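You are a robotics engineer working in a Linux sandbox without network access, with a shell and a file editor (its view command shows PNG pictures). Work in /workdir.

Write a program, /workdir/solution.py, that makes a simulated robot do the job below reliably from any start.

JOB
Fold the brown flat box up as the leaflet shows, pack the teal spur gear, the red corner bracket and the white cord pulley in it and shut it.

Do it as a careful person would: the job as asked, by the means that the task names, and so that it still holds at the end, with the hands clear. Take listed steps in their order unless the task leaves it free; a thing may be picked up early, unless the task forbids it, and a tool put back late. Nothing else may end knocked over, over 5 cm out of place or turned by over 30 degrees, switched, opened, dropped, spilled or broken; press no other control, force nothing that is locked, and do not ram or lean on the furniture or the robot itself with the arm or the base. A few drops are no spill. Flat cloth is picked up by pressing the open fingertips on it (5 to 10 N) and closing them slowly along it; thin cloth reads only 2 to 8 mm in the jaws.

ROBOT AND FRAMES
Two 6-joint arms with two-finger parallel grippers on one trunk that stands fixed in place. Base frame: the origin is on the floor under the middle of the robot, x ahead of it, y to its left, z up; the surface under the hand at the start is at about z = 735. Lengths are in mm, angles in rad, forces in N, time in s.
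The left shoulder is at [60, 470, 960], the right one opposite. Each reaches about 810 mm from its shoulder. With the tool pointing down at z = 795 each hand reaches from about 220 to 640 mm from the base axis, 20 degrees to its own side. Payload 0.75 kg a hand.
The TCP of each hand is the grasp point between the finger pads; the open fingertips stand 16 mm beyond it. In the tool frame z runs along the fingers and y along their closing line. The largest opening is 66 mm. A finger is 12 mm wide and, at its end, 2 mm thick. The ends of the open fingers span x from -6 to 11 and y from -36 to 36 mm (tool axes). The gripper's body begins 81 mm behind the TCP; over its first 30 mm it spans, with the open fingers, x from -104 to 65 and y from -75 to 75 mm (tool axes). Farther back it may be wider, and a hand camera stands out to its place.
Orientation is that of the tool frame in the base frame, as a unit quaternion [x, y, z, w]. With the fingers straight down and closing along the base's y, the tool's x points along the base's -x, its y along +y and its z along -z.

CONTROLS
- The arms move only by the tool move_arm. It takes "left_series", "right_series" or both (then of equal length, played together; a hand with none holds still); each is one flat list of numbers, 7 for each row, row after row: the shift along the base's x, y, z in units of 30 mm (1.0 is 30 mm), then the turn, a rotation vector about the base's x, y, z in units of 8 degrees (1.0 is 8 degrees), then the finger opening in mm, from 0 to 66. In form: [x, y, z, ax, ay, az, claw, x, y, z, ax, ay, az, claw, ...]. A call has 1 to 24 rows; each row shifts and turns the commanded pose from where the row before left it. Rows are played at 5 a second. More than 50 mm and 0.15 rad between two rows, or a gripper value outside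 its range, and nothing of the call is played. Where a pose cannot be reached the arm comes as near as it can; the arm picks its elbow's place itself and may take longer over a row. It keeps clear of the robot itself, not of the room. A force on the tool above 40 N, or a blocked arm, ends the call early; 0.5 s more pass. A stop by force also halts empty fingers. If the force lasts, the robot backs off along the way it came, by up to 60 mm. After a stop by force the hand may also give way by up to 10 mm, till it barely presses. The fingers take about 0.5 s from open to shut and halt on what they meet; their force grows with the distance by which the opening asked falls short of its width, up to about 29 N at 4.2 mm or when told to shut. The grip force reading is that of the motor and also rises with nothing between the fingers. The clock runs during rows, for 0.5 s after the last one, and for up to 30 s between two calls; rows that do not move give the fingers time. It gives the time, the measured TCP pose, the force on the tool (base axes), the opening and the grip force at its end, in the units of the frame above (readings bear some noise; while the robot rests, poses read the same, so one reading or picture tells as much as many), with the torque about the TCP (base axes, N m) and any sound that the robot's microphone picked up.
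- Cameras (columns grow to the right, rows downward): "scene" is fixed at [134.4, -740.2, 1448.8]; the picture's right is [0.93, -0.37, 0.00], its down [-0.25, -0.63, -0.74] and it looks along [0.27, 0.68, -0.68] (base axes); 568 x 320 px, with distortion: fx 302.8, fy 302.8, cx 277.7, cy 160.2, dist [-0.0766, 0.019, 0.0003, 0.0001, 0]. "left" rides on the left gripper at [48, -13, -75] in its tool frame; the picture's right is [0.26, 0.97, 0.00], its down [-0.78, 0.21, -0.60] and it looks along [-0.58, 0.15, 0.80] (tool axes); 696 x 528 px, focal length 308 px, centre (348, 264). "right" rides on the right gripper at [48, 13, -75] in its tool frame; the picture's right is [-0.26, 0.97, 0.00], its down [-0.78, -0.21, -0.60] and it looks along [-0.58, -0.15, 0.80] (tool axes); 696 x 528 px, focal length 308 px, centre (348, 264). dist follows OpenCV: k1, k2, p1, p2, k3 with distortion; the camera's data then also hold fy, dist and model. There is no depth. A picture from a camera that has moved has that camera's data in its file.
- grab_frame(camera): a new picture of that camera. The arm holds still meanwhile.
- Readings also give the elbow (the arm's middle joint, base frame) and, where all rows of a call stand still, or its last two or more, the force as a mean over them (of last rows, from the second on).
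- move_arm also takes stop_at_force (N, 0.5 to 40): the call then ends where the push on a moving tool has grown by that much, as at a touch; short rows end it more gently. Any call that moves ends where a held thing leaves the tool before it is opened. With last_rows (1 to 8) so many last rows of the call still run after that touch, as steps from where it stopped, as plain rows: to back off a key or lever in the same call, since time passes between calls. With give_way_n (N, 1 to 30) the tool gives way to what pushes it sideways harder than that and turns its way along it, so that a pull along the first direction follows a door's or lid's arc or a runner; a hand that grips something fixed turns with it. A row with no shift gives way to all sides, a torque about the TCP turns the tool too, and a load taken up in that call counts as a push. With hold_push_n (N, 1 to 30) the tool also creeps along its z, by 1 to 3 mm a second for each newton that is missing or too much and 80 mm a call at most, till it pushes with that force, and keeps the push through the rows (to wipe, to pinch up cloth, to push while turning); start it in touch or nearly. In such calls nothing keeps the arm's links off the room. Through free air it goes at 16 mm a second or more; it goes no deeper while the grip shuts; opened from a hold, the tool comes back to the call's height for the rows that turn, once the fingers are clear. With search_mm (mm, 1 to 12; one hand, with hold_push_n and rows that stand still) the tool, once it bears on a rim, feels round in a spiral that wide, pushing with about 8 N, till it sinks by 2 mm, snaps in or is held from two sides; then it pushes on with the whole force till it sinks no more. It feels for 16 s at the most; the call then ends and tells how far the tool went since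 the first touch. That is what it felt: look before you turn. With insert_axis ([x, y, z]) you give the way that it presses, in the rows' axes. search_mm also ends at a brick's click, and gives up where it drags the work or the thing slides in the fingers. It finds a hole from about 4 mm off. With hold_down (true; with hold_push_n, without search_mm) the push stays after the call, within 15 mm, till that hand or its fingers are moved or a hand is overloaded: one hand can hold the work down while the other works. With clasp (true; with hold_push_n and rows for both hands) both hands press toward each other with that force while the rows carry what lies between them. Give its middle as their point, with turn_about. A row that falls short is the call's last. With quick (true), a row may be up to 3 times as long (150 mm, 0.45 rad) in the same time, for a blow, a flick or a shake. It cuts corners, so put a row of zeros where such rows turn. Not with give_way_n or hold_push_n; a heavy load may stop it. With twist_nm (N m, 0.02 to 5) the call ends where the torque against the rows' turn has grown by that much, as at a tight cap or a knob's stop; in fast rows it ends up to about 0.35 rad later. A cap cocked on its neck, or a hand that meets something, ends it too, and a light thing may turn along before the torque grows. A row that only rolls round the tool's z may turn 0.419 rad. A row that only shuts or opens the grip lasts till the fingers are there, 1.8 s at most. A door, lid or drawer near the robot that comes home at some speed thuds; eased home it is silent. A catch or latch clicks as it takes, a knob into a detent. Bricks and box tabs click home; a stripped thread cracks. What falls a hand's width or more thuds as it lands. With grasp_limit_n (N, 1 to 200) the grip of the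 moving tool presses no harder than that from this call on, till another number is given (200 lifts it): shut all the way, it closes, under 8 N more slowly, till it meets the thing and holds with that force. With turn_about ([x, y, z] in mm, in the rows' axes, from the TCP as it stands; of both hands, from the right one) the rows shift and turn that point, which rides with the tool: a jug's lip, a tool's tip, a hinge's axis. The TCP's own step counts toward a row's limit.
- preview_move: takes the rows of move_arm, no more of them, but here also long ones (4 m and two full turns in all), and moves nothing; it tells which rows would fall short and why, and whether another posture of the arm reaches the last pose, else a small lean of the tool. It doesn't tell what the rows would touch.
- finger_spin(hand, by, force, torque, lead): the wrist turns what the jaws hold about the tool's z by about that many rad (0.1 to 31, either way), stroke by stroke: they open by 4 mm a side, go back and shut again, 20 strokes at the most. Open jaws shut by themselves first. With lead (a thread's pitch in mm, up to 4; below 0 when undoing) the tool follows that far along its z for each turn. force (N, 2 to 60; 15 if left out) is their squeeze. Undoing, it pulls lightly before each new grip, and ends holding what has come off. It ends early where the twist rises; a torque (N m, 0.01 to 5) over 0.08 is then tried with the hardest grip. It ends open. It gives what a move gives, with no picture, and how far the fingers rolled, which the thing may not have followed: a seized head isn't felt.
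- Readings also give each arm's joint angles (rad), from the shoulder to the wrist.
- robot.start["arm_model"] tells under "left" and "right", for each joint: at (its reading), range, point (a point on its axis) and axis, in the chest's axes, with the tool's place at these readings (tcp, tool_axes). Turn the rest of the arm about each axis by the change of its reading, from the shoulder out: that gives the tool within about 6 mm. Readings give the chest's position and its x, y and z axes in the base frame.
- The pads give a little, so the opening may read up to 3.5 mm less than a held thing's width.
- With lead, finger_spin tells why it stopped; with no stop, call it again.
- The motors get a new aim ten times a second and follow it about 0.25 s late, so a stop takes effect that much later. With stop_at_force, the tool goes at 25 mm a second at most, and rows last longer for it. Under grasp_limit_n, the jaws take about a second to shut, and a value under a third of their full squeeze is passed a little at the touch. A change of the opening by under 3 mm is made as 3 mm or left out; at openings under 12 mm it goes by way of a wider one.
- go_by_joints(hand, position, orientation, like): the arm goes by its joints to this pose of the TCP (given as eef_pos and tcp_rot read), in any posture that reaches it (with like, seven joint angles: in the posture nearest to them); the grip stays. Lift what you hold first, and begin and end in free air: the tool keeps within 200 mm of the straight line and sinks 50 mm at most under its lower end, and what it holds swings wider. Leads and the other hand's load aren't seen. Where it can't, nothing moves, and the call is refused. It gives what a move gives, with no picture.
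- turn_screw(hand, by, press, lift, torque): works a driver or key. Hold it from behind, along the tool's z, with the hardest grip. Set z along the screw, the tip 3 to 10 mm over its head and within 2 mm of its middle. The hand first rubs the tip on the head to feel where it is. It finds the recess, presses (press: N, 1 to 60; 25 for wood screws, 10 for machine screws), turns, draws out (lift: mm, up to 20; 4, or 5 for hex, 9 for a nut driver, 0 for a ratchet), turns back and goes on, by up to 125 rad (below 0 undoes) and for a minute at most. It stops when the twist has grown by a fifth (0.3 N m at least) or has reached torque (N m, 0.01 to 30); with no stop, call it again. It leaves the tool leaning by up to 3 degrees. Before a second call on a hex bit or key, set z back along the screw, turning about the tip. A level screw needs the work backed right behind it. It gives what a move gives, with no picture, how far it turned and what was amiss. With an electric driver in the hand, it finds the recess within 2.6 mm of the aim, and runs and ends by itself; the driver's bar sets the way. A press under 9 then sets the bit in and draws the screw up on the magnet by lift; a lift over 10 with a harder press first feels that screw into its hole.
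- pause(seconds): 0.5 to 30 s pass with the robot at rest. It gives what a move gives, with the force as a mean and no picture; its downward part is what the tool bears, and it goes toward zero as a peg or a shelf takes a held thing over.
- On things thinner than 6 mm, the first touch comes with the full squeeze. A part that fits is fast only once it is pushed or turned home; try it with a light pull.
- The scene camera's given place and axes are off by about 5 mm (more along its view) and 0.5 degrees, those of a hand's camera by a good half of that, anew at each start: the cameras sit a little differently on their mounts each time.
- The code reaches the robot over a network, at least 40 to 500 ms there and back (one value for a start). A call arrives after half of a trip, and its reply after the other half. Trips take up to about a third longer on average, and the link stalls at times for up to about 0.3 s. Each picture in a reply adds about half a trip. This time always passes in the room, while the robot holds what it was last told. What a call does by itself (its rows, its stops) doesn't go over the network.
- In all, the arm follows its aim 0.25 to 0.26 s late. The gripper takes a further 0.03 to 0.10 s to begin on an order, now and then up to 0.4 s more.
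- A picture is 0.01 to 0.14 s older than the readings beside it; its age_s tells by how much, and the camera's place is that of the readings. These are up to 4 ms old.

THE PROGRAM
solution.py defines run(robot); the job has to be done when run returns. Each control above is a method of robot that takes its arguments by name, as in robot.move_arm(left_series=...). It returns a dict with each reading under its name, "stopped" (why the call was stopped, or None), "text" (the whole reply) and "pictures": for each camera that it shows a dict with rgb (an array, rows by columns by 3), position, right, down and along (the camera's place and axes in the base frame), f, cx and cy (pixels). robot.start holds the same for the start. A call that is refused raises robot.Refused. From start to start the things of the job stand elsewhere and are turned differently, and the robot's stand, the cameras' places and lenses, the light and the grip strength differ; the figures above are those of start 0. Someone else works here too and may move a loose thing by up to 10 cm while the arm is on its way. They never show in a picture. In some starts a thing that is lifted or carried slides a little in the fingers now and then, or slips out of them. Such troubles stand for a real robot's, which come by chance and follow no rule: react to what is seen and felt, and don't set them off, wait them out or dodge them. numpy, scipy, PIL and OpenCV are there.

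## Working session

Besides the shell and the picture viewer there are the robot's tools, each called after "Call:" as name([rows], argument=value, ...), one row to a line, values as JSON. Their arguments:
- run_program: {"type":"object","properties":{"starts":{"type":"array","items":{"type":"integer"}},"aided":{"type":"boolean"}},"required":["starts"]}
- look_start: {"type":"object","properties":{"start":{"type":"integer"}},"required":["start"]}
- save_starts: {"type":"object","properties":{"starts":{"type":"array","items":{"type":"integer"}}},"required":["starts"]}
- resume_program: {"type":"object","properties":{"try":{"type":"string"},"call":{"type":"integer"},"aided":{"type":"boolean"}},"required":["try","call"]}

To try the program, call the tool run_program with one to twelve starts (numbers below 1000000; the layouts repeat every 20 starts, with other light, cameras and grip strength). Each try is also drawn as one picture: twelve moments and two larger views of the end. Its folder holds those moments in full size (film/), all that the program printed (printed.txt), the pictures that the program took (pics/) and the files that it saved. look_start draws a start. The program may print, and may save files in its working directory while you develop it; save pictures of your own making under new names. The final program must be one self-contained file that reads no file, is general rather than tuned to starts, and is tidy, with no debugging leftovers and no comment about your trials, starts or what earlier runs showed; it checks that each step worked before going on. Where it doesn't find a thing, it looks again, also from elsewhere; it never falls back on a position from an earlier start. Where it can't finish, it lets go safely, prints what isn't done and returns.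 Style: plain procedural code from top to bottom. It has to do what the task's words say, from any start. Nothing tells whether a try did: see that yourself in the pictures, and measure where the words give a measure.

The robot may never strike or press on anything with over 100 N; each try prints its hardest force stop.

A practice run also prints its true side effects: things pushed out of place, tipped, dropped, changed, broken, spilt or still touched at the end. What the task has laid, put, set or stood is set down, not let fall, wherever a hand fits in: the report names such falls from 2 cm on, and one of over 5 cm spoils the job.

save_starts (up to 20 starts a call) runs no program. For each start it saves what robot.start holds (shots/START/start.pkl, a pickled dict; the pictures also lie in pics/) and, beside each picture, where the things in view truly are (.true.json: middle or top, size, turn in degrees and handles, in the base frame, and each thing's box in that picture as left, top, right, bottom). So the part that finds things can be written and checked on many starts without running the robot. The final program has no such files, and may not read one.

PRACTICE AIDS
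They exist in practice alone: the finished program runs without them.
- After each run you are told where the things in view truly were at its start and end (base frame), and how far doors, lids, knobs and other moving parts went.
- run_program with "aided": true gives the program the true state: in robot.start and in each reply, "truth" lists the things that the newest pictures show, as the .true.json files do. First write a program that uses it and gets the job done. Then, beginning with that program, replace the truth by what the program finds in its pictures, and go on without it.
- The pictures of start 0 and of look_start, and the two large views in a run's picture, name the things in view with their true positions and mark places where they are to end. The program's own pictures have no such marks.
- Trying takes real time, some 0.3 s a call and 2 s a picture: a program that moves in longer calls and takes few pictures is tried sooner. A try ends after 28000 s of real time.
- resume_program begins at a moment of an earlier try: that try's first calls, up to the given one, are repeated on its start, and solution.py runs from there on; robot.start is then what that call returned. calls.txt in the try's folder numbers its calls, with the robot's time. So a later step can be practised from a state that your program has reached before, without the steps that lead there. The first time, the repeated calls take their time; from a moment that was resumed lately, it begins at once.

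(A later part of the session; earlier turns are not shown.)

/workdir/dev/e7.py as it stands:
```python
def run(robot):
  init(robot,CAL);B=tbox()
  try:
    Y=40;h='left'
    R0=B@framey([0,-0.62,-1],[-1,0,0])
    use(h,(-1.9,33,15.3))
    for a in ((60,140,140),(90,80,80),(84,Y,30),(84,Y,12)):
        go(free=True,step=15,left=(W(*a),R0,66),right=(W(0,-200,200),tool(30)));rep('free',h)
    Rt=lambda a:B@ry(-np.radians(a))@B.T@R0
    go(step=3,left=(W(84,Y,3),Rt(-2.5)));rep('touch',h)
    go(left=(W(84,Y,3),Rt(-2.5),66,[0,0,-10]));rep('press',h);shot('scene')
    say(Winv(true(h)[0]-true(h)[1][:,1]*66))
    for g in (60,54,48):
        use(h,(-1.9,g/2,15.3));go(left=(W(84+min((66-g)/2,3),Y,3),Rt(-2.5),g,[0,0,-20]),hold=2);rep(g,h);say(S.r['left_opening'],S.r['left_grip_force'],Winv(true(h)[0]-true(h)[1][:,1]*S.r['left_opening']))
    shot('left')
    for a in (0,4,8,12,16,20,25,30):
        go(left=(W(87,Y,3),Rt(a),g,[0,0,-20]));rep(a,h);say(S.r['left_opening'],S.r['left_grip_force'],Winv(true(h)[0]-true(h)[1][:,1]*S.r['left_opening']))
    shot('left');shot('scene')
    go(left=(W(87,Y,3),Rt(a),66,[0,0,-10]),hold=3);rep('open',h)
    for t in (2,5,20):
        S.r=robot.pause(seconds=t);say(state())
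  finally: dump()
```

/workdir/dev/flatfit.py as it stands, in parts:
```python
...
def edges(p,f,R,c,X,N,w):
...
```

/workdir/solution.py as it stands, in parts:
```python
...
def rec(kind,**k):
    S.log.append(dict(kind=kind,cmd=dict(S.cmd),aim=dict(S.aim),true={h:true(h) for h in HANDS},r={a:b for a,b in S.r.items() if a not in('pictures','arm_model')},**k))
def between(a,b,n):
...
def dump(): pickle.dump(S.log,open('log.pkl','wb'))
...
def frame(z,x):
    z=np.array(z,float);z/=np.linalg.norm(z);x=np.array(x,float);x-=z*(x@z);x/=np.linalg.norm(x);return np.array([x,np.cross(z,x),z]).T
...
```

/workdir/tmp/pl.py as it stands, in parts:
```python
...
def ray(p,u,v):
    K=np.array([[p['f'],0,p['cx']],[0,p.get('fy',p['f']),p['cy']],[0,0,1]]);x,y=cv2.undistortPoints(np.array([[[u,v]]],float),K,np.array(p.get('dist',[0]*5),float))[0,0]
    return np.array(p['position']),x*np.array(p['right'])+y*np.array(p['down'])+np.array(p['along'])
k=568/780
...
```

```bash
mkdir -p /workdir/src; cd /workdir/src; cat > a_arm.py <<'E'
"""Fold the flat mailer box, pack the three parts in it and shut it.

Lengths are in mm, forces in N.  Angles are in degrees where a step names them and in rad in the
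estimate.  The box frame lies on the table under the middle of the box's floor: Y points to the
front wall, X to the side that is far from the robot, Z up.
"""
from types import SimpleNamespace

import cv2
import numpy as np
from scipy.ndimage import map_coordinates
from scipy.spatial.transform import Rotation

S = SimpleNamespace()  # all that the program knows, filled in by begin()
HANDS = ('left', 'right')
TABLE = 735.0
DEG = np.pi / 180

# ---------------------------------------------------------------- geometry of the arms

MIRROR = {'left': -1.0, 'right': 1.0}
SHOULDER = {'left': np.array([60.0, 470, 960]), 'right': np.array([60.0, -470, 960])}
UPPER_ARM, FOREARM, HAND = np.array([59.55, 0, 300]), 300.0, 199.8
JOINT_MIN = np.array([-3.0, -1.75, 0.36, -3.0, -1.8, -3.0])
JOINT_MAX = np.array([3.0, 1.19, 3.05, 3.0, 2.15, 3.0])
TIP = np.array([3.4, 0, 15.3])  # middle of the shut fingertips' end, tool frame
OPEN = 66.0


def rot(vector):
    return cv2.Rodrigues(np.array(vector, float))[0]


def unrot(R):
    return Rotation.from_matrix(R).as_rotvec()


def rot_y(a):
    return rot([0, a, 0])


def rot_z(a):
    return rot([0, 0, a])


def unit(v):
    return np.array(v, float) / np.linalg.norm(v)


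def chain(hand, q):
    """TCP, tool axes, and a point and the axis of each joint."""
    m, shoulder = MIRROR[hand], SHOULDER[hand]
    R0 = rot_z(m * q[0])
    R1 = R0 @ rot_y(q[1])
    R2 = R1 @ rot_y(q[2])
    R3 = R2 @ rot_z(m * q[3])
    R4 = R3 @ rot_y(q[4])
    R5 = R4 @ rot_z(m * q[5])
    elbow = shoulder + R1 @ UPPER_ARM
    wrist = elbow + FOREARM * R2[:, 2]
    points = np.array([shoulder, shoulder, elbow, wrist, wrist, wrist])
    axes = np.array([[0, 0, m], R0[:, 1], R1[:, 1], m * R2[:, 2], R3[:, 1], m * R4[:, 2]])
    return wrist + HAND * R5[:, 2], R5, points, axes


def jacobian(hand, q):
    tcp, _, points, axes = chain(hand, q)
    return np.vstack([np.cross(axes, tcp - points).T, axes.T])


def inverse(hand, tcp, R):
    """Joint angles for a TCP pose, with the arm stretched toward it if it lies too far."""
    m, w = MIRROR[hand], tcp - HAND * R[:, 2] - SHOULDER[hand]
    upper, crank = np.linalg.norm(UPPER_ARM), np.arctan2(UPPER_ARM[0], UPPER_ARM[2])
    bend = np.arccos(np.clip((w @ w - upper ** 2 - FOREARM ** 2) / (2 * upper * FOREARM), -1, 1))
    q1 = (np.arctan2(np.hypot(w[0], w[1]), w[2]) - crank
          - np.arctan2(FOREARM * np.sin(bend), upper + FOREARM * np.cos(bend)))
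    waist = np.arctan2(w[1], w[0])
    M = (rot_z(waist) @ rot_y(q1 + bend + crank)).T @ R
    return np.array([m * waist, q1, bend + crank, m * np.arctan2(M[1, 2], M[0, 2]),
                     np.arccos(np.clip(M[2, 2], -1, 1)), m * np.arctan2(M[2, 1], -M[2, 0])])


def tool(yaw, lean=0.0, toward=0.0):
    """Fingers down with the camera looking along heading yaw, then the tips leant toward a heading."""
    t = toward * DEG
    return rot(lean * DEG * np.array([np.sin(t), -np.cos(t), 0])) @ rot_z(yaw * DEG) @ np.diag([-1.0, 1, -1])


# The estimate S.x (covariance S.P) holds for each arm its joints' zero errors, its base's shift and
# turn and its camera's shift and turn; then the scene camera's, the box's pose and its creases' angles.
ARM = {'left': slice(0, 18), 'right': slice(18, 36)}
SCENE, BOX, CREASES = slice(36, 42), slice(42, 45), slice(45, 59)
ARM_SPREAD = np.r_[np.array([1.2, 0.7, 0.7, 2.5, 2.5, 2.5]) * DEG, 6, 6, 3, [0.3 * DEG] * 3, 4, 4, 4, [0.3 * DEG] * 3]


def true_tool(hand, q, x):
    """Where the TCP truly is when the motors read q."""
    c = x[ARM[hand]]
    tcp, R = chain(hand, q + c[:6])[:2]
    base = rot(c[9:12])
    return SHOULDER[hand] + base @ (tcp - SHOULDER[hand]) + c[6:9], base @ R


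def motor_angles(hand, tcp, R):
    c = S.x[ARM[hand]]
    base = rot(c[9:12])
    return inverse(hand, SHOULDER[hand] + base.T @ (tcp - c[6:9] - SHOULDER[hand]), base.T @ R) - c[:6]


def reachable(hand, tip, R):
    q = motor_angles(hand, tip - R @ TIP, R)
    return bool((q > JOINT_MIN).all() and (q < JOINT_MAX).all() and q[2] > 0.5 and q[4] > 0.3)


def read_pose(hand):
    return np.array(S.reply[hand + '_eef_pos']), Rotation.from_quat(S.reply[hand + '_tcp_rot']).as_matrix()


def read_angles(hand):
    return inverse(hand, *read_pose(hand))


def where(hand):
    """True place of the point of the tool that is being steered."""
    tcp, R = true_tool(hand, read_angles(hand), S.x)
    return tcp + R @ S.point[hand]


E
cat > b_move.py <<'E'
# ---------------------------------------------------------------- moving the soft arms

STIFFNESS = np.array([82, 210, 245, 43, 82, 20]) * 1000.0  # N mm / rad
# How far the joints lag their command: a constant pose offset (6), sag under three masses, friction (6).
LAG = np.array([-1, 0, -2, 0, 0, 0, -0.6, -0.9, -0.1, 4.3, 11.3, 9, 3, 3, 4])
LAG_SPREAD = np.array([1.5, 1.5, 3, 3, 3, 7, 0.15, 0.08, 0.03, 1, 1, 1, 0.7, 0.7, 1.3])
NO_FORCE = np.zeros(3)


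def lag_terms(hand, q, way):
    _, R, points, axes = chain(hand, q)
    masses = ((points[2], 2), (points[3], 3), (points[3] + 100 * R[:, 2], 6))
    weight = np.array([np.sum(axes * np.cross(p - points, [0, 0, -9.81]), 1) * (np.arange(6) < n)
                       for p, n in masses]).T
    weight[:, 2] -= weight[:, 1]
    load = np.ones(6)
    load[1] = 0.22 + abs(weight[1] @ [1, 1.5, 1]) / 9500
    J = np.linalg.pinv(jacobian(hand, q))
    sag = weight / np.array([43, 265, 227, 10, 37, 10])[:, None]
    return np.hstack([J[:, :3], J[:, 3:] @ R / 1000, sag / 1000, np.diag(way * load) / 1000])


def learn_lag(hand):
    """After a move through free air: refine the lag model by where the arm came to rest."""
    A = lag_terms(hand, S.angles[hand], S.way[hand])
    miss = inverse(hand, *S.command[hand]) - read_angles(hand) - A @ S.lag[hand]
    if S.angles[hand][4] < 0.4 or abs(miss).max() > 0.03:
        return
    noise = np.array([1.5, 1.6, 2.2, 2.2, 2.5, 2.8]) / 1000 * np.where(abs(S.way[hand]) > 0.99, 1, 4)
    P = S.lag_cov[hand] + np.diag(LAG_SPREAD * 0.05) ** 2
    K = P @ A.T @ np.linalg.inv(A @ P @ A.T + np.diag(noise ** 2))
    S.lag[hand] = S.lag[hand] + K @ miss
    S.lag_cov[hand] = P - K @ A @ P


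def steer(hand, point):
    """From now on the aims of this hand mean this point of the tool."""
    place, R, grip, force = S.aim[hand]
    S.aim[hand] = (place + R @ (point - S.point[hand]), R, grip, force)
    S.point[hand] = np.array(point, float)


def aim(place, R, grip, force=NO_FORCE):
    return np.array(place, float), R, grip, np.array(force, float)


def blend(a, b, t):
    return aim(a[0] + (b[0] - a[0]) * t, rot(unrot(b[1] @ a[1].T) * t) @ a[1], a[2] + (b[2] - a[2]) * t,
               a[3] + (b[3] - a[3]) * t)


def row_for(hand, target):
    """One row of move_arm that makes up for the joints' lag and presses with the target's force."""
    place, R, grip, force = target
    q = motor_angles(hand, place - R @ S.point[hand], R)
    S.way[hand] = np.clip(S.way[hand] + (q - S.angles[hand]) / 0.002, -1, 1)
    S.angles[hand] = q
    torque = jacobian(hand, q).T @ np.r_[force, np.cross(R @ S.point[hand], force)]
    tcp, R = chain(hand, q + lag_terms(hand, q, S.way[hand]) @ S.lag[hand] + torque / STIFFNESS)[:2]
    shift, turn = tcp - S.command[hand][0], unrot(R @ S.command[hand][1].T)
    part = min(1, 48 / (np.linalg.norm(shift) + 1e-9), 0.145 / (np.linalg.norm(turn) + 1e-9))
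    S.command[hand] = (S.command[hand][0] + part * shift, rot(part * turn) @ S.command[hand][1])
    return [float(v) for v in np.r_[part * shift / 30, part * turn / (8 * DEG), np.clip(grip, 0, OPEN)]]


def move(step=25.0, wait=0, free=False, **paths):
    """Lead one hand or both through aims (one, or a list), by rows of at most step mm."""
    paths = {h: [S.aim[h]] + (p if isinstance(p, list) else [p]) for h, p in paths.items()}
    rows = {h: [] for h in paths}
    for i in range(1, max(len(p) for p in paths.values())):
        legs = {h: (p[min(i - 1, len(p) - 1)], p[min(i, len(p) - 1)]) for h, p in paths.items()}
        count = max(max(np.linalg.norm(b[0] - a[0]) / step, np.linalg.norm(unrot(b[1] @ a[1].T)) / 0.1,
                        np.linalg.norm(b[3] - a[3]) / 3, abs(b[2] - a[2]) / 15) for a, b in legs.values())
        count = max(1, int(np.ceil(count - 0.01)))
        for k in range(1, count + 1):
            for h, (a, b) in legs.items():
                rows[h].append(row_for(h, blend(a, b, k / count)))
    for h, path in paths.items():
        S.aim[h] = path[-1]
        rows[h] += [row_for(h, path[-1]) for _ in range(wait)]
    for first in range(0, len(rows[h]), 24):
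        S.reply = S.robot.move_arm(**{h + '_series': sum(r[first:first + 24], []) for h, r in rows.items()})
        if S.reply['stopped']:
            for h in rows:
                S.command[h] = read_pose(h)
                S.aim[h] = aim(where(h), true_tool(h, read_angles(h), S.x)[1], S.aim[h][2])
            return False
    if free:
        for h in rows:
            learn_lag(h)
    return True


E
cat > c_see.py <<'E'
# ---------------------------------------------------------------- the box's panels


def both_halves(half):
    return half + [(-x, y) for x, y in half[::-1]]


def mirrored(outline, mx, my=1):
    return [(mx * x, my * y) for x, y in outline][::mx * my]


SIDE = [(91.5, -84), (144.5, -84), (144.5, 84), (91.5, 84)]
EAR = [(94.7, 83.3), (142.6, 83.3), (142.6, 123.1), (132.6, 143.2), (94.7, 143.2)]
WING = [(86, -296.5), (132, -278.8), (132, -195.5), (122.9, -177.5), (114, -163.8), (104.9, -153.8), (96, -147.9),
        (86, -146)]
# name: parent, direction in which it lies from its crease, the crease's distance, outline on the flat blank
PANELS = {
    'floor': (None, None, 0, both_halves([(91.5, -86.5), (91.5, 86.5)])),
    'far side': ('floor', (1, 0, 0), 91.5, SIDE),
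    'near side': ('floor', (-1, 0, 0), 91.5, mirrored(SIDE, -1)),
    'far front ear': ('far side', (0, 1, 0), 83.3, EAR),
    'far back ear': ('far side', (0, -1, 0), 83.3, mirrored(EAR, 1, -1)),
    'near front ear': ('near side', (0, 1, 0), 83.3, mirrored(EAR, -1)),
    'near back ear': ('near side', (0, -1, 0), 83.3, mirrored(EAR, -1, -1)),
    'front wall': ('floor', (0, 1, 0), 86.5, both_halves([(92.8, 86.5), (92.8, 139.4)])),
    'wall top': ('front wall', (0, 1, 0), 139.4, both_halves([(89, 139.4), (88.7, 146.4)])),
    'inner wall': ('wall top', (0, 1, 0), 146.4, both_halves(
        [(88.7, 146.4), (85.9, 197.4), (68.2, 197.5), (65.7, 200.5), (35.3, 200.5), (32.3, 197.5)])),
    'back wall': ('floor', (0, -1, 0), 86.5, both_halves([(91.5, -139.9), (91.5, -86.5)])),
    'lid': ('back wall', (0, -1, 0), 139.9, both_halves([(87, -303.3), (87, -139.9)])),
    'far wing': ('lid', (1, 0, 0), 86, WING),
    'near wing': ('lid', (-1, 0, 0), 86, mirrored(WING, -1)),
    'flap': ('lid', (0, -1, 0), 303.3, both_halves([(70.5, -347), (82.2, -303.3)])),
}
NAMES = list(PANELS)
INDEX = {name: CREASES.start + i for i, name in enumerate(NAMES[1:])}
HALF_CARD = 1.5


def edge_samples(spacing=4.0):
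    """Points along all panels' edges on the flat blank, their outward normals and their panels."""
    points, normals, owners = [], [], []
    for i, name in enumerate(NAMES):
        outline = np.array(PANELS[name][3], float)
        for a, b in zip(outline, np.roll(outline, -1, 0)):
            count, d = int(np.ceil(np.linalg.norm(b - a) / spacing)), unit(b - a)
            points += [[*(a + (b - a) * (k + 0.5) / count), 0] for k in range(count)]
            normals += [[d[1], -d[0], 0]] * count
            owners += [i] * count
    return np.array(points), np.array(normals), np.array(owners)


EDGE, EDGE_NORMAL, EDGE_PANEL = edge_samples()


def panel_frames(x):
    """For each panel the turn and shift that take the flat blank's mid-plane to the base frame."""
    bx, by, yaw = x[BOX]
    frames = {'floor': (rot_z(yaw), np.array([bx, by, TABLE + HALF_CARD]))}
    for name in NAMES[1:]:
        parent, (dx, dy, _), distance, _ = PANELS[name]
        R, shift = frames[parent]
        fold, pivot = rot([dy * x[INDEX[name]], -dx * x[INDEX[name]], 0]), np.array([dx, dy, 0]) * distance
        frames[name] = (R @ fold, shift + R @ (pivot - fold @ pivot))
    return frames


def placed(x, points, owners):
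    frames = list(panel_frames(x).values())
    turns, shifts = np.array([f[0] for f in frames]), np.array([f[1] for f in frames])
    return np.einsum('nij,nj->ni', turns[owners], points) + shifts[owners]


def box_axes():
    return rot_z(S.x[BOX][2])


def at(x, y, z):
    """A point of the box frame in the base frame."""
    return np.array([*S.x[BOX][:2], TABLE]) + box_axes() @ [x, y, z]


def in_box(point):
    return box_axes().T @ (point - at(0, 0, 0))


def angle(name):
    return S.x[INDEX[name]] / DEG


def doubt(part, spread):
    """Forget what was known about this part of the estimate, down to the given spread."""
    index = np.atleast_1d(np.arange(len(S.x))[part])
    S.P[index, index] += np.square(spread)


def expect(name, degrees, spread):
    S.x[INDEX[name]] = degrees * DEG
    doubt(INDEX[name], spread * DEG)


# ---------------------------------------------------------------- cameras


def prepare(name, picture):
    """Add to a picture what the fits need: the camera's mount, and where card, mat and fingers show."""
    u, _, v = np.linalg.svd(np.array([picture['right'], picture['down'], picture['along']], float).T)
    view = SimpleNamespace(name=name, R=u @ v, place=np.array(picture['position'], float),
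                           focal=np.array([picture['f'], picture.get('fy', picture['f'])]),
                           centre=np.array([picture['cx'], picture['cy']]), dist=picture.get('dist'))
    view.rgb = cv2.GaussianBlur(np.asarray(picture['rgb'], np.float32), (0, 0), 0.7)
    r, g, b = np.moveaxis(view.rgb + 4, 2, 0)
    view.free = np.ones(r.shape, np.uint8)
    if name in HANDS:
        view.q = read_angles(name)
        tcp, R = chain(name, view.q)[:2]
        view.R, view.place = R.T @ view.R, R.T @ (view.place - tcp)
        for side in (1, -1):
            finger = [(x, side * (S.reply[name + '_opening'] / 2 + y), z)
                      for z, xs, ys in ((17, (-4, 11), (-2, 4)), (-40, (-26, 22), (-2, 28))) for x in xs for y in ys]
            corners = pixels(view, (view.R, view.place + view_shift(name)), np.array(finger))[0]
            cv2.fillConvexPoly(view.free, cv2.convexHull(corners.astype(np.int32)), 0)
    view.card = ((r > 1.1 * g) & (r < 1.9 * g) & (r > 1.35 * b) & (r > 30) & (view.free > 0)).astype(np.float32)
    view.mat = ((g > 1.15 * r) & (g > 25) & (view.free > 0)).astype(np.float32)
    return view


def view_shift(hand):
    return S.x[ARM[hand]][12:15]


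def snap(name):
    return prepare(name, S.robot.grab_frame(camera=name)['pictures'][name])


def camera(view, x):
    """True axes and place of the camera that took this view."""
    if view.name == 'scene':
        return rot(x[SCENE][3:]) @ view.R, view.place + x[SCENE][:3]
    c = x[ARM[view.name]]
    tcp, R = true_tool(view.name, view.q, x)
    return R @ view.R @ rot(c[15:18]), tcp + R @ (view.place + c[12:15])


def to_pixels(view, local):
    uv = local[..., :2] / np.maximum(local[..., 2:], 10)
    if view.dist is not None:
        r2 = np.minimum(np.sum(uv ** 2, -1, keepdims=True), 2)
        uv = uv * (1 + view.dist[0] * r2 + view.dist[1] * r2 ** 2)
    return view.centre + view.focal * uv


def pixels(view, pose, points):
    local = (points - pose[1]) @ pose[0]
    return to_pixels(view, local), local[..., 2]


def sample(image, uv, order=1):
    return map_coordinates(image, [uv[..., 1], uv[..., 0]], order=order, cval=0)


def from_above(view, image, height, cell):
    """The image laid on a level plane over the table; also the base x and y of its rows and columns."""
    xs, ys = np.arange(60, 820, cell), np.arange(-760, 520, cell)
    grid = np.stack([*np.meshgrid(xs, ys, indexing='ij'), np.full((len(xs), len(ys)), TABLE + height)], -1)
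    uv, depth = pixels(view, camera(view, S.x), grid)
    return (sample(image, uv) * (depth > 20)).astype(np.float32), xs, ys


# ---------------------------------------------------------------- finding the box in a view


def find_blank(views):
    """Match the flat blank's shape, at every place and turn, to the card that the views show."""
    cell, half = 5.0, 80
    layers = [from_above(v, v.card - v.mat, 3, cell) for v in views]
    seen = cv2.copyMakeBorder(np.clip(sum(layer[0] for layer in layers), -1, 1), *[half] * 4, cv2.BORDER_CONSTANT)
    best = (-np.inf,)
    for yaw in np.arange(-180, 180, 3) * DEG:
        shape = np.zeros((2 * half + 1, 2 * half + 1), np.float32)
        for panel in PANELS.values():
            corners = np.array(panel[3]) @ rot_z(yaw)[:2, :2].T / cell + half
            cv2.fillPoly(shape, [np.round(corners[:, ::-1] * 16).astype(np.int32)], 1, shift=4)
        rim = cv2.dilate(shape, np.ones((11, 11))) - shape
        core = cv2.erode(shape, np.ones((11, 11)))
        _, score, _, (col, row) = cv2.minMaxLoc(cv2.matchTemplate(seen, shape - 0.7 * core - rim, cv2.TM_CCORR))
        best = max(best, (score, layers[0][1][row], layers[0][2][col], yaw))
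    return best


def silhouette(view, x):
    """The edge samples that stand against the background: flat points, panels, pixels, image normals."""
    pose = camera(view, x)
    up = np.array([0, 0, HALF_CARD])
    middle = placed(x, EDGE, EDGE_PANEL)
    facing = np.sign(np.sum((placed(x, EDGE + up, EDGE_PANEL) - middle) * (pose[1] - middle), 1))
    points = EDGE + facing[:, None] * up
    uv, depth = pixels(view, pose, placed(x, points, EDGE_PANEL))
    along = pixels(view, pose, placed(x, points + np.cross(up, EDGE_NORMAL), EDGE_PANEL))[0] - uv
    normal = along[:, ::-1] * [-1, 1] * facing[:, None] / (np.linalg.norm(along, axis=1)[:, None] + 1e-9)
    covered = np.zeros(view.card.shape, np.uint8)
    for i in range(len(NAMES)):
        cv2.fillPoly(covered, [np.round(np.clip(uv[EDGE_PANEL == i], -5000, 5000) * 4).astype(np.int32)], 1, shift=2)
    keep = (depth > 30) & (sample(covered, uv + 3 * normal, 0) + sample(covered, uv + 7 * normal, 0) == 0)
    return points[keep], EDGE_PANEL[keep], uv[keep], normal[keep]


def derivative(function, x, index):
    y = function(x)
    columns = []
    for i in index:
        nudged = x.copy()
        nudged[i] += 1e-4
        columns.append((function(nudged) - y) / 1e-4)
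    return y, np.array(columns).T


def box_in_camera(view, x):
    R, place = camera(view, x)
    box_R, box_place = panel_frames(x)['floor']
    return R.T @ box_R, R.T @ (box_place - place)


def rough_fit(view, index):
    """Search the whole doubt about box and camera for the pose that best parts card from mat."""
    R0, t0 = box_in_camera(view, S.x)

    def twist(x):
        R, t = box_in_camera(view, x)
        return np.r_[unrot(R @ R0.T), t - t0]

    J = derivative(twist, S.x, index)[1]
    P = S.P[np.ix_(index, index)]
    prior = J @ P @ J.T + np.diag(np.r_[[1e-6] * 3, [0.1] * 3])
    points, owners, _, normal = silhouette(view, S.x)
    if len(points) < 20:
        return S.x
    pick = np.linspace(0, len(points) - 1, 160).astype(int)
    local, normal = (placed(S.x, points[pick], owners[pick]) - at(0, 0, HALF_CARD)) @ box_axes() @ R0.T, normal[pick]
    random = np.random.default_rng(0)
    mean, cov = np.zeros(6), 1.5 * prior
    for blur in (16, 12, 9, 7, 5, 4, 3, 2, 2):
        card, mat = (cv2.GaussianBlur(m, (0, 0), blur) for m in (view.card, view.mat))
        tries = random.multivariate_normal(mean, cov, 900)
        uv = to_pixels(view, local @ Rotation.from_rotvec(tries[:, :3]).as_matrix().transpose(0, 2, 1)
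                       + (t0 + tries[:, 3:])[:, None])
        inner, outer = uv - 1.3 * blur * normal, uv + 1.3 * blur * normal
        score = np.sum(sample(card, inner, 0) * sample(mat, outer, 0), 1)
        score -= 0.3 * np.sum(tries @ np.linalg.inv(prior) * tries, 1)
        elite = tries[np.argsort(-score)[:40]]
        mean, cov = elite.mean(0), 1.6 * np.cov(elite.T) + 0.02 * cov
    x = S.x.copy()
    x[index] += P @ J.T @ np.linalg.solve(prior, mean)
    return x


def find_edges(view, uv, normal, reach):
    """Along each normal, the strongest step from card to background; also which samples could show one."""
    steps = np.arange(-reach - 3, reach + 3.01, 0.5)
    line = uv[:, None] + normal[:, None] * steps[:, None]
    level = sample(view.rgb[..., 0] - 0.7 * view.rgb[..., 2], line)
    fall = level[:, :-2] - level[:, 2:]
    n, k = np.arange(len(uv)), fall[:, 5:-5].argmax(1) + 5
    before, peak, after = fall[n, k - 1], fall[n, k], fall[n, k + 1]
    offset = steps[k + 1] + 0.25 * (before - after) / np.minimum(before - 2 * peak + after, -1e-6)
    found = uv + normal * offset[:, None]
    clear = sample(view.free, line, 0).min(1) > 0
    good = (clear & (peak >= before) & (peak >= after) & (peak > 0.1 * level[n, k - 4])
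            & (sample(view.card, found - 2.5 * normal, 0) > 0)
            & (sample(view.mat, found + 3 * normal, 0) + sample(view.mat, found + 7 * normal, 0) > 0))
    known = view.card + view.mat
    shown = clear & (sample(known, uv - 4 * normal, 0) > 0) & (sample(known, uv + 7 * normal, 0) > 0)
    return found, good, shown


def fine_fit(view, x, index):
    """Iterated Kalman update by the outline's edges.  Gives estimate, covariance, and hits and chances by panel."""
    size = len(index)
    information = np.zeros((size + 6, size + 6))
    information[:size, :size] = np.linalg.inv(S.P[np.ix_(index, index)])
    information[size:, size:] = np.diag(np.r_[[0.06 * DEG] * 3, [0.3] * 3] ** -2)
    x = np.r_[x, np.zeros(6)]  # the last six take up this one picture's own pose error
    start, free = np.r_[S.x, np.zeros(6)], np.r_[index, len(S.x) + np.arange(6)]
    for reach in (9, 6, 4, 2.5):
        points, owners, uv, normal = silhouette(view, x)
        found, good, shown = find_edges(view, uv, normal, reach)

        def misses(x):
            R, place = camera(view, x)
            uv = pixels(view, (R @ rot(x[-6:-3]), place + x[-3:]), placed(x, points, owners))[0]
            return np.sum((uv - found) * normal, 1)

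        miss, J = derivative(misses, x, free)
        change = np.zeros(size + 6)
        for _ in range(6):
            weight = good / (1 + ((miss + J @ change) / (reach / 4)) ** 2) / 1.0 ** 2
            H = information + J.T @ (J * weight[:, None])
            change = -np.linalg.solve(H, information @ (x - start)[free] + J.T @ (weight * miss))
        x[free] += change
    hit = good & (abs(miss + J @ change) < 1.5)
    prior, posterior = S.P[np.ix_(index, index)], np.linalg.inv(H)[:size, :size]
    gain = S.P[:, index] @ information[:size, :size]
    return (S.x + gain @ (x - start)[index], S.P - gain @ (prior - posterior) @ gain.T,
            np.bincount(owners[hit], minlength=len(NAMES)), np.bincount(owners[shown | hit], minlength=len(NAMES)))


def fit(view):
    """Improve the estimate by one view, if the box's outline is found in it.  Gives the hits by panel."""
    index = np.r_[SCENE if view.name == 'scene' else ARM[view.name], BOX, CREASES]
    x, P, hits, chances = fine_fit(view, rough_fit(view, index), index)
    S.last = hits, chances
    if hits.sum() < 40 or hits.sum() < 0.7 * chances.sum():
        return None
    S.x, S.P = x, (P + P.T) / 2
    return dict(zip(NAMES, hits))


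E
cat > d_cal.py <<'E'
# ---------------------------------------------------------------- getting ready

SIGHT = np.array([-0.43, 0, 0.9])  # the part of a hand's picture that the fingers leave free, tool axes
LENS = np.array([48.0, 0, -75])


def begin(robot):
    S.robot, S.reply = robot, robot.start
    S.x = np.zeros(CREASES.stop)
    S.P = np.diag(np.r_[ARM_SPREAD, ARM_SPREAD, [5] * 3, [0.5 * DEG] * 3, 8, 8, 2 * DEG, [0.1 * DEG] * 14] ** 2)
    S.point = {h: TIP for h in HANDS}
    S.command = {h: (read_pose(h)[0] + [0, 0, 6], tool(0)) for h in HANDS}
    S.angles = {h: read_angles(h) for h in HANDS}
    S.aim = {h: aim(where(h), read_pose(h)[1], OPEN) for h in HANDS}
    S.way = {h: np.zeros(6) for h in HANDS}
    S.lag = {h: LAG.copy() for h in HANDS}
    S.lag_cov = {h: np.diag(LAG_SPREAD ** 2) for h in HANDS}


def parked(hand):
    return aim([270, -310 * MIRROR[hand], 960], tool(25 * MIRROR[hand]), OPEN)


def heading(hand, point):
    """Direction from this hand's shoulder to a point."""
    dx, dy = point[:2] - SHOULDER[hand][:2]
    return np.arctan2(dy, dx) / DEG


def view_of(hand, target, R, distance):
    """An aim from which this hand's camera sees the target, shifted toward the shoulder till it is in reach."""
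    tip = target - R @ (SIGHT * distance + LENS - TIP)
    tip[2] = max(tip[2], TABLE + 125)
    tip[0] = np.clip(tip[0], 230, 480)
    for _ in range(40):
        if reachable(hand, tip, R):
            break
        tip[:2] += 10 * unit(np.array([250, -250 * MIRROR[hand]]) - tip[:2])
    return aim(tip, R, OPEN)


def calibrate(hand):
    """Look at the flat blank in varied postures, which tells how this arm and its camera truly sit."""
    good = 0
    for turn, lean, toward, distance in ((0, 0, 0, 380), (0, 15, 180, 330), (-45, 20, 60, 300), (-85, 25, 0, 270),
                                         (-30, 25, -70, 270), (0, 25, 0, 260), (45, 20, -60, 300), (85, 25, 0, 270),
                                         (30, 25, 70, 270), (0, 0, 0, 250)):
        target = at(0, -60 + 70 * -MIRROR[hand], 0)
        radial = heading(hand, target)
        R = tool(radial + turn, lean, radial + toward)
        move(free=True, **{hand: view_of(hand, target, R, distance)})
        good += fit(snap(hand)) is not None
    return good >= 6


E
cat > ../dev/hooks.py <<'E'
# ---- development hooks
import pickle,time,os,copy
D=SimpleNamespace(log=[],calls=0,truth={},t0=time.time())
def fmt(v): return ','.join(f'{x:.1f}' for x in v)
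def say(*a):
    with open('dbg.txt','a') as f: print(*[fmt(x) if isinstance(x,np.ndarray) else (round(x,1) if isinstance(x,float) else x) for x in a],file=f)
class Spy:
    def __init__(s,r): s.r=r;s.start=r.start;s.Refused=r.Refused;s.note(r.start)
    def note(s,r):
        D.fresh={t['name']:t for t in r.get('truth') or []};D.truth.update(D.fresh)
    def __getattr__(s,n):
        def f(**k):
            r=getattr(s.r,n)(**k);D.calls+=1;s.note(r)
            extra=[l for l in r.get('text','').split('\n') if not l.startswith(('left_','right_','chest','time_s','right joints','left joints'))]
            if n=='move_arm' and (extra or r['stopped']): say('  !',D.calls,r['stopped'],' '.join(extra)[:200])
            if n=='grab_frame': D.pic=r['pictures'][k['camera']]
            return r
        return f
TN={'far side':'left side','near side':'right side','far front ear':'left front ear','far back ear':'left back ear','near front ear':'right front ear','near back ear':'right back ear','far wing':'left lid wing','near wing':'right lid wing','flap':'lid flap'}
def tang(n):
    t=D.truth.get('brown flat box '+TN.get(n,n));return t['now'] if t else 0.
def abbr(n): return ''.join(w[0] for w in n.split()).upper() if n!='flap' else 'FL'
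def tbox():
    b=D.truth.get('brown flat box');return np.array([*b['centre'][:2],(b['yaw']+360)%360-180]) if b else np.zeros(3)
def state():
    b=D.truth.get('brown flat box',{})
    return f"T[{','.join('%.0f'%v for v in tbox())}{' tilt%s'%b['tilt'] if b.get('tilt') else ''} "+' '.join(f"{abbr(n)}{tang(n):.0f}{'' if 'brown flat box '+TN.get(n,n) in D.fresh else '?'}" for n in NAMES[1:] if abs(tang(n))>1.5)+']'
def est(): return f"E[{fmt(S.x[BOX]/[1,1,DEG])} "+' '.join(f"{abbr(n)}{angle(n):.0f}" for n in NAMES[1:] if abs(angle(n))>1.5)+']'
def rep(tag,*hs): say(tag,*[f"{h[0]} {fmt(in_box(where(h)))} e {fmt(box_axes().T@(S.aim[h][0]-where(h)))}" for h in hs],state())
def snapshot(): return copy.deepcopy({k:v for k,v in vars(S).items() if k!='robot' and k!='reply'})|{'reply':{k:v for k,v in S.reply.items() if k not in('pictures','arm_model')}}
_snap=snap
def snap(name):
    v=_snap(name);D.log.append(dict(name=name,pic=D.pic,S=snapshot(),truth=copy.deepcopy(D.truth),call=D.calls));return v
_fit=fit
def fit(view):
    t=time.time();r=_fit(view)
    if D.verbose: say(f' fit#{len(D.log)-1}',view.name,'ok' if r else 'BAD',S.last[0].sum(),'/',S.last[1].sum(),est(),state())
    return r
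D.verbose=True
def checkpoint(name):
    pickle.dump((snapshot(),D.truth),open(f'cp_{name}.pkl','wb'));say('== checkpoint',name,'call',D.calls)
def restore(robot,path):
    s,t=pickle.load(open(path,'rb'));vars(S).update(s);S.robot=robot;S.reply=robot.start;D.truth={**t,**D.truth}
def run(robot):
    try: main(Spy(robot))
    finally: pickle.dump(D.log,open('log.pkl','wb'));say('real',round(time.time()-D.t0),'calls',D.calls)
E
cat > ../mk.sh <<'E'
#!/bin/bash
# usage: mk.sh experiment.py -> solution.py with hooks
cd /workdir; cat src/[a-y]_*.py dev/hooks.py $1 > solution.py; python3 -m py_compile solution.py
E
chmod +x ../mk.sh; cd ..; cat > dev/x1.py <<'E'
def main(robot):
    begin(robot)
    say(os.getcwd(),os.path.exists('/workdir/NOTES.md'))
    move(free=True,left=parked('left'),right=parked('right'))
    v=snap('scene');b=find_blank([v]);S.x[BOX]=b[1:];say(b[0],est(),state());fit(v)
    for h in ('right','left'):
        calibrate(h);move(free=True,**{h:parked(h)})
        c=S.x[ARM[h]];say(h,c[:6]/DEG,c[6:9],c[9:12]/DEG,c[12:15],c[15:]/DEG)
    checkpoint('cal')
E
./mk.sh dev/x1.py
```

```text
(no output)
```

Call:
run_program(starts=[10], aided=true)

```text
start 10: the program ran to its end; ended at 65 s after 44 calls; force stops 0; side effects: none; picture: runs/019_start10/film.png
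truly, at the start (base frame, mm): brown flat box middle [340.0, -31.0, 736.0], turned -168.0 degrees; teal spur gear middle [476.0, 249.0, 743.0], turned -40.0 degrees; brown flat box inside top [340.0, -33.0, 738.0], turned -168.0 degrees; red corner bracket middle [373.0, 292.0, 743.0], turned 169.0 degrees; white cord pulley middle [249.0, 208.0, 743.0], turned -43.0 degrees; brown flat box back wall middle [363.0, -142.0, 736.0], turned to -0.0 degrees (shut 90.0, open 0.0); brown flat box right side middle [224.0, -56.0, 736.0], turned to 0.0 degrees (shut 90.0, open 0.0); brown flat box left side middle [455.0, -7.0, 736.0], turned to 0.0 degrees (shut 90.0, open 0.0); brown flat box right back ear middle [248.0, -166.0, 736.0], turned to 0.0 degrees (shut 90.0, open 0.0); brown flat box left back ear middle [479.0, -117.0, 736.0], turned to 0.0 degrees (shut 90.0, open 0.0); brown flat box front wall middle [316.0, 79.0, 736.0], turned to -0.0 degrees (shut 90.0, open 0.0); brown flat box lid middle [386.0, -248.0, 736.0], turned to 0.0 degrees (shut 90.0, open 0.0); brown flat box wall top middle [310.0, 109.0, 736.0], turned to -0.0 degrees (shut 90.0, open 0.0); brown flat box right front ear middle [201.0, 54.0, 736.0], turned to -0.0 degrees (shut 90.0, open 0.0); brown flat box left front ear middle [432.0, 103.0, 736.0], turned to -0.0 degrees (shut 90.0, open 0.0); brown flat box right lid wing middle [281.0, -274.0, 736.0], turned to 0.0 degrees (shut 90.0, open 0.0)
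truly, at the end (base frame, mm): brown flat box middle [340.0, -31.0, 736.0], turned -168.0 degrees; brown flat box inside top [340.0, -33.0, 738.0], turned -168.0 degrees; white cord pulley middle [249.0, 208.0, 743.0], turned -43.0 degrees; brown flat box right lid wing middle [281.0, -274.0, 736.0], turned to 0.0 degrees (shut 90.0, open 0.0); brown flat box lid middle [386.0, -248.0, 736.0], turned to 0.0 degrees (shut 90.0, open 0.0); brown flat box lid flap middle [407.0, -349.0, 736.0], turned to 0.0 degrees (shut 90.0, open 0.0); brown flat box right back ear middle [248.0, -166.0, 736.0], turned to 0.0 degrees (shut 90.0, open 0.0); brown flat box inner wall middle [304.0, 137.0, 736.0], turned to -0.0 degrees (shut 90.0, open 0.0); brown flat box back wall middle [363.0, -142.0, 736.0], turned to -0.0 degrees (shut 90.0, open 0.0); brown flat box wall top middle [310.0, 109.0, 736.0], turned to -0.0 degrees (shut 90.0, open 0.0); brown flat box left lid wing middle [492.0, -229.0, 736.0], turned to 0.0 degrees (shut 90.0, open 0.0); brown flat box front wall middle [316.0, 79.0, 736.0], turned to -0.0 degrees (shut 90.0, open 0.0); brown flat box right side middle [224.0, -56.0, 736.0], turned to 0.0 degrees (shut 90.0, open 0.0); brown flat box left front ear middle [432.0, 103.0, 736.0], turned to -0.0 degrees (shut 90.0, open 0.0); brown flat box right front ear middle [201.0, 54.0, 736.0], turned to -0.0 degrees (shut 90.0, open 0.0); brown flat box left back ear middle [479.0, -117.0, 736.0], turned to 0.0 degrees (shut 90.0, open 0.0)
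truly, parts that move: brown flat box back wall turns from 90 (shut) to 0 (open) degrees: -0 at the start, -0 to -0 on the way, -0 at the end; brown flat box right side turns from 90 (shut) to 0 (open) degrees: 0 at the start, 0 to 0 on the way, 0 at the end; brown flat box left side turns from 90 (shut) to 0 (open) degrees: 0 at the start, 0 to 0 on the way, 0 at the end; brown flat box right back ear turns from 90 (shut) to 0 (open) degrees: 0 at the start, 0 to 0 on the way, 0 at the end; brown flat box left back ear turns from 90 (shut) to 0 (open) degrees: 0 at the start, 0 to 0 on the way, 0 at the end; brown flat box front wall turns from 90 (shut) to 0 (open) degrees: -0 at the start, -0 to -0 on the way, -0 at the end; brown flat box lid turns from 90 (shut) to 0 (open) degrees: 0 at the start, 0 to 0 on the way, 0 at the end; brown flat box wall top turns from 90 (shut) to 0 (open) degrees: -0 at the start, -0 to -0 on the way, -0 at the end
```

```bash
cd /workdir; cat $(ls -d runs/* | tail -1)/dbg.txt
```

```text
/workdir/runs/019_start10 True
3381.3 E[345.0,-25.0,12.0 ] T[340,-31,12 ]
 fit#0 scene ok 259 / 263 E[343.2,-32.8,12.0 ] T[340,-31,12 ]
 fit#1 right ok 248 / 254 E[338.4,-33.8,12.1 ] T[340,-31,12 ]
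 fit#2 right ok 242 / 250 E[337.5,-33.8,12.0 ] T[340,-31,12 ]
 fit#3 right ok 222 / 226 E[337.8,-33.5,12.0 ] T[340,-31,12 ]
 fit#4 right ok 171 / 176 E[337.8,-33.4,11.9 ] T[340,-31,12 ]
 fit#5 right ok 188 / 192 E[338.2,-33.6,11.9 ] T[340,-31,12 ]
 fit#6 right ok 206 / 220 E[337.9,-33.3,12.0 ] T[340,-31,12 ]
 fit#7 right ok 238 / 250 E[337.9,-33.4,12.0 ] T[340,-31,12 ]
 fit#8 right ok 141 / 184 E[338.0,-33.4,11.9 ] T[340,-31,12 ]
 fit#9 right ok 198 / 213 E[338.1,-33.4,11.9 ] T[340,-31,12 ]
 fit#10 right ok 166 / 174 E[338.1,-33.4,11.9 ] T[340,-31,12 ]
right 0.4,-0.1,0.2,-1.5,3.4,-0.2 9.5,0.6,1.2 -0.3,0.0,0.0 -6.8,-4.6,4.8 -0.1,-0.1,-0.1
 fit#11 left ok 218 / 243 E[336.7,-33.6,12.0 ] T[340,-31,12 ]
 fit#12 left ok 212 / 238 E[337.5,-33.7,12.0 ] T[340,-31,12 ]
 fit#13 left ok 184 / 208 E[337.7,-33.3,11.9 ] T[340,-31,12 ]
 fit#14 left ok 202 / 223 E[337.7,-33.4,11.9 ] T[340,-31,12 ]
 fit#15 left ok 188 / 219 E[337.6,-33.3,11.9 ] T[340,-31,12 ]
 fit#16 left ok 165 / 192 E[337.5,-33.2,11.9 ] T[340,-31,12 ]
 fit#17 left ok 198 / 228 E[337.6,-33.2,11.9 ] T[340,-31,12 ]
 fit#18 left ok 118 / 142 E[337.6,-33.2,11.9 ] T[340,-31,12 ]
 fit#19 left ok 150 / 173 E[337.5,-33.2,11.9 ] T[340,-31,12 ]
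 fit#20 left ok 163 / 188 E[337.5,-33.2,11.9 ] T[340,-31,12 ]
left -0.7,0.3,-0.1,2.3,1.0,-3.5 1.2,-0.4,-0.2 -0.1,-0.2,0.0 2.7,-1.4,-2.2 0.2,0.0,0.1
== checkpoint cal call 44
real 45 calls 44
```

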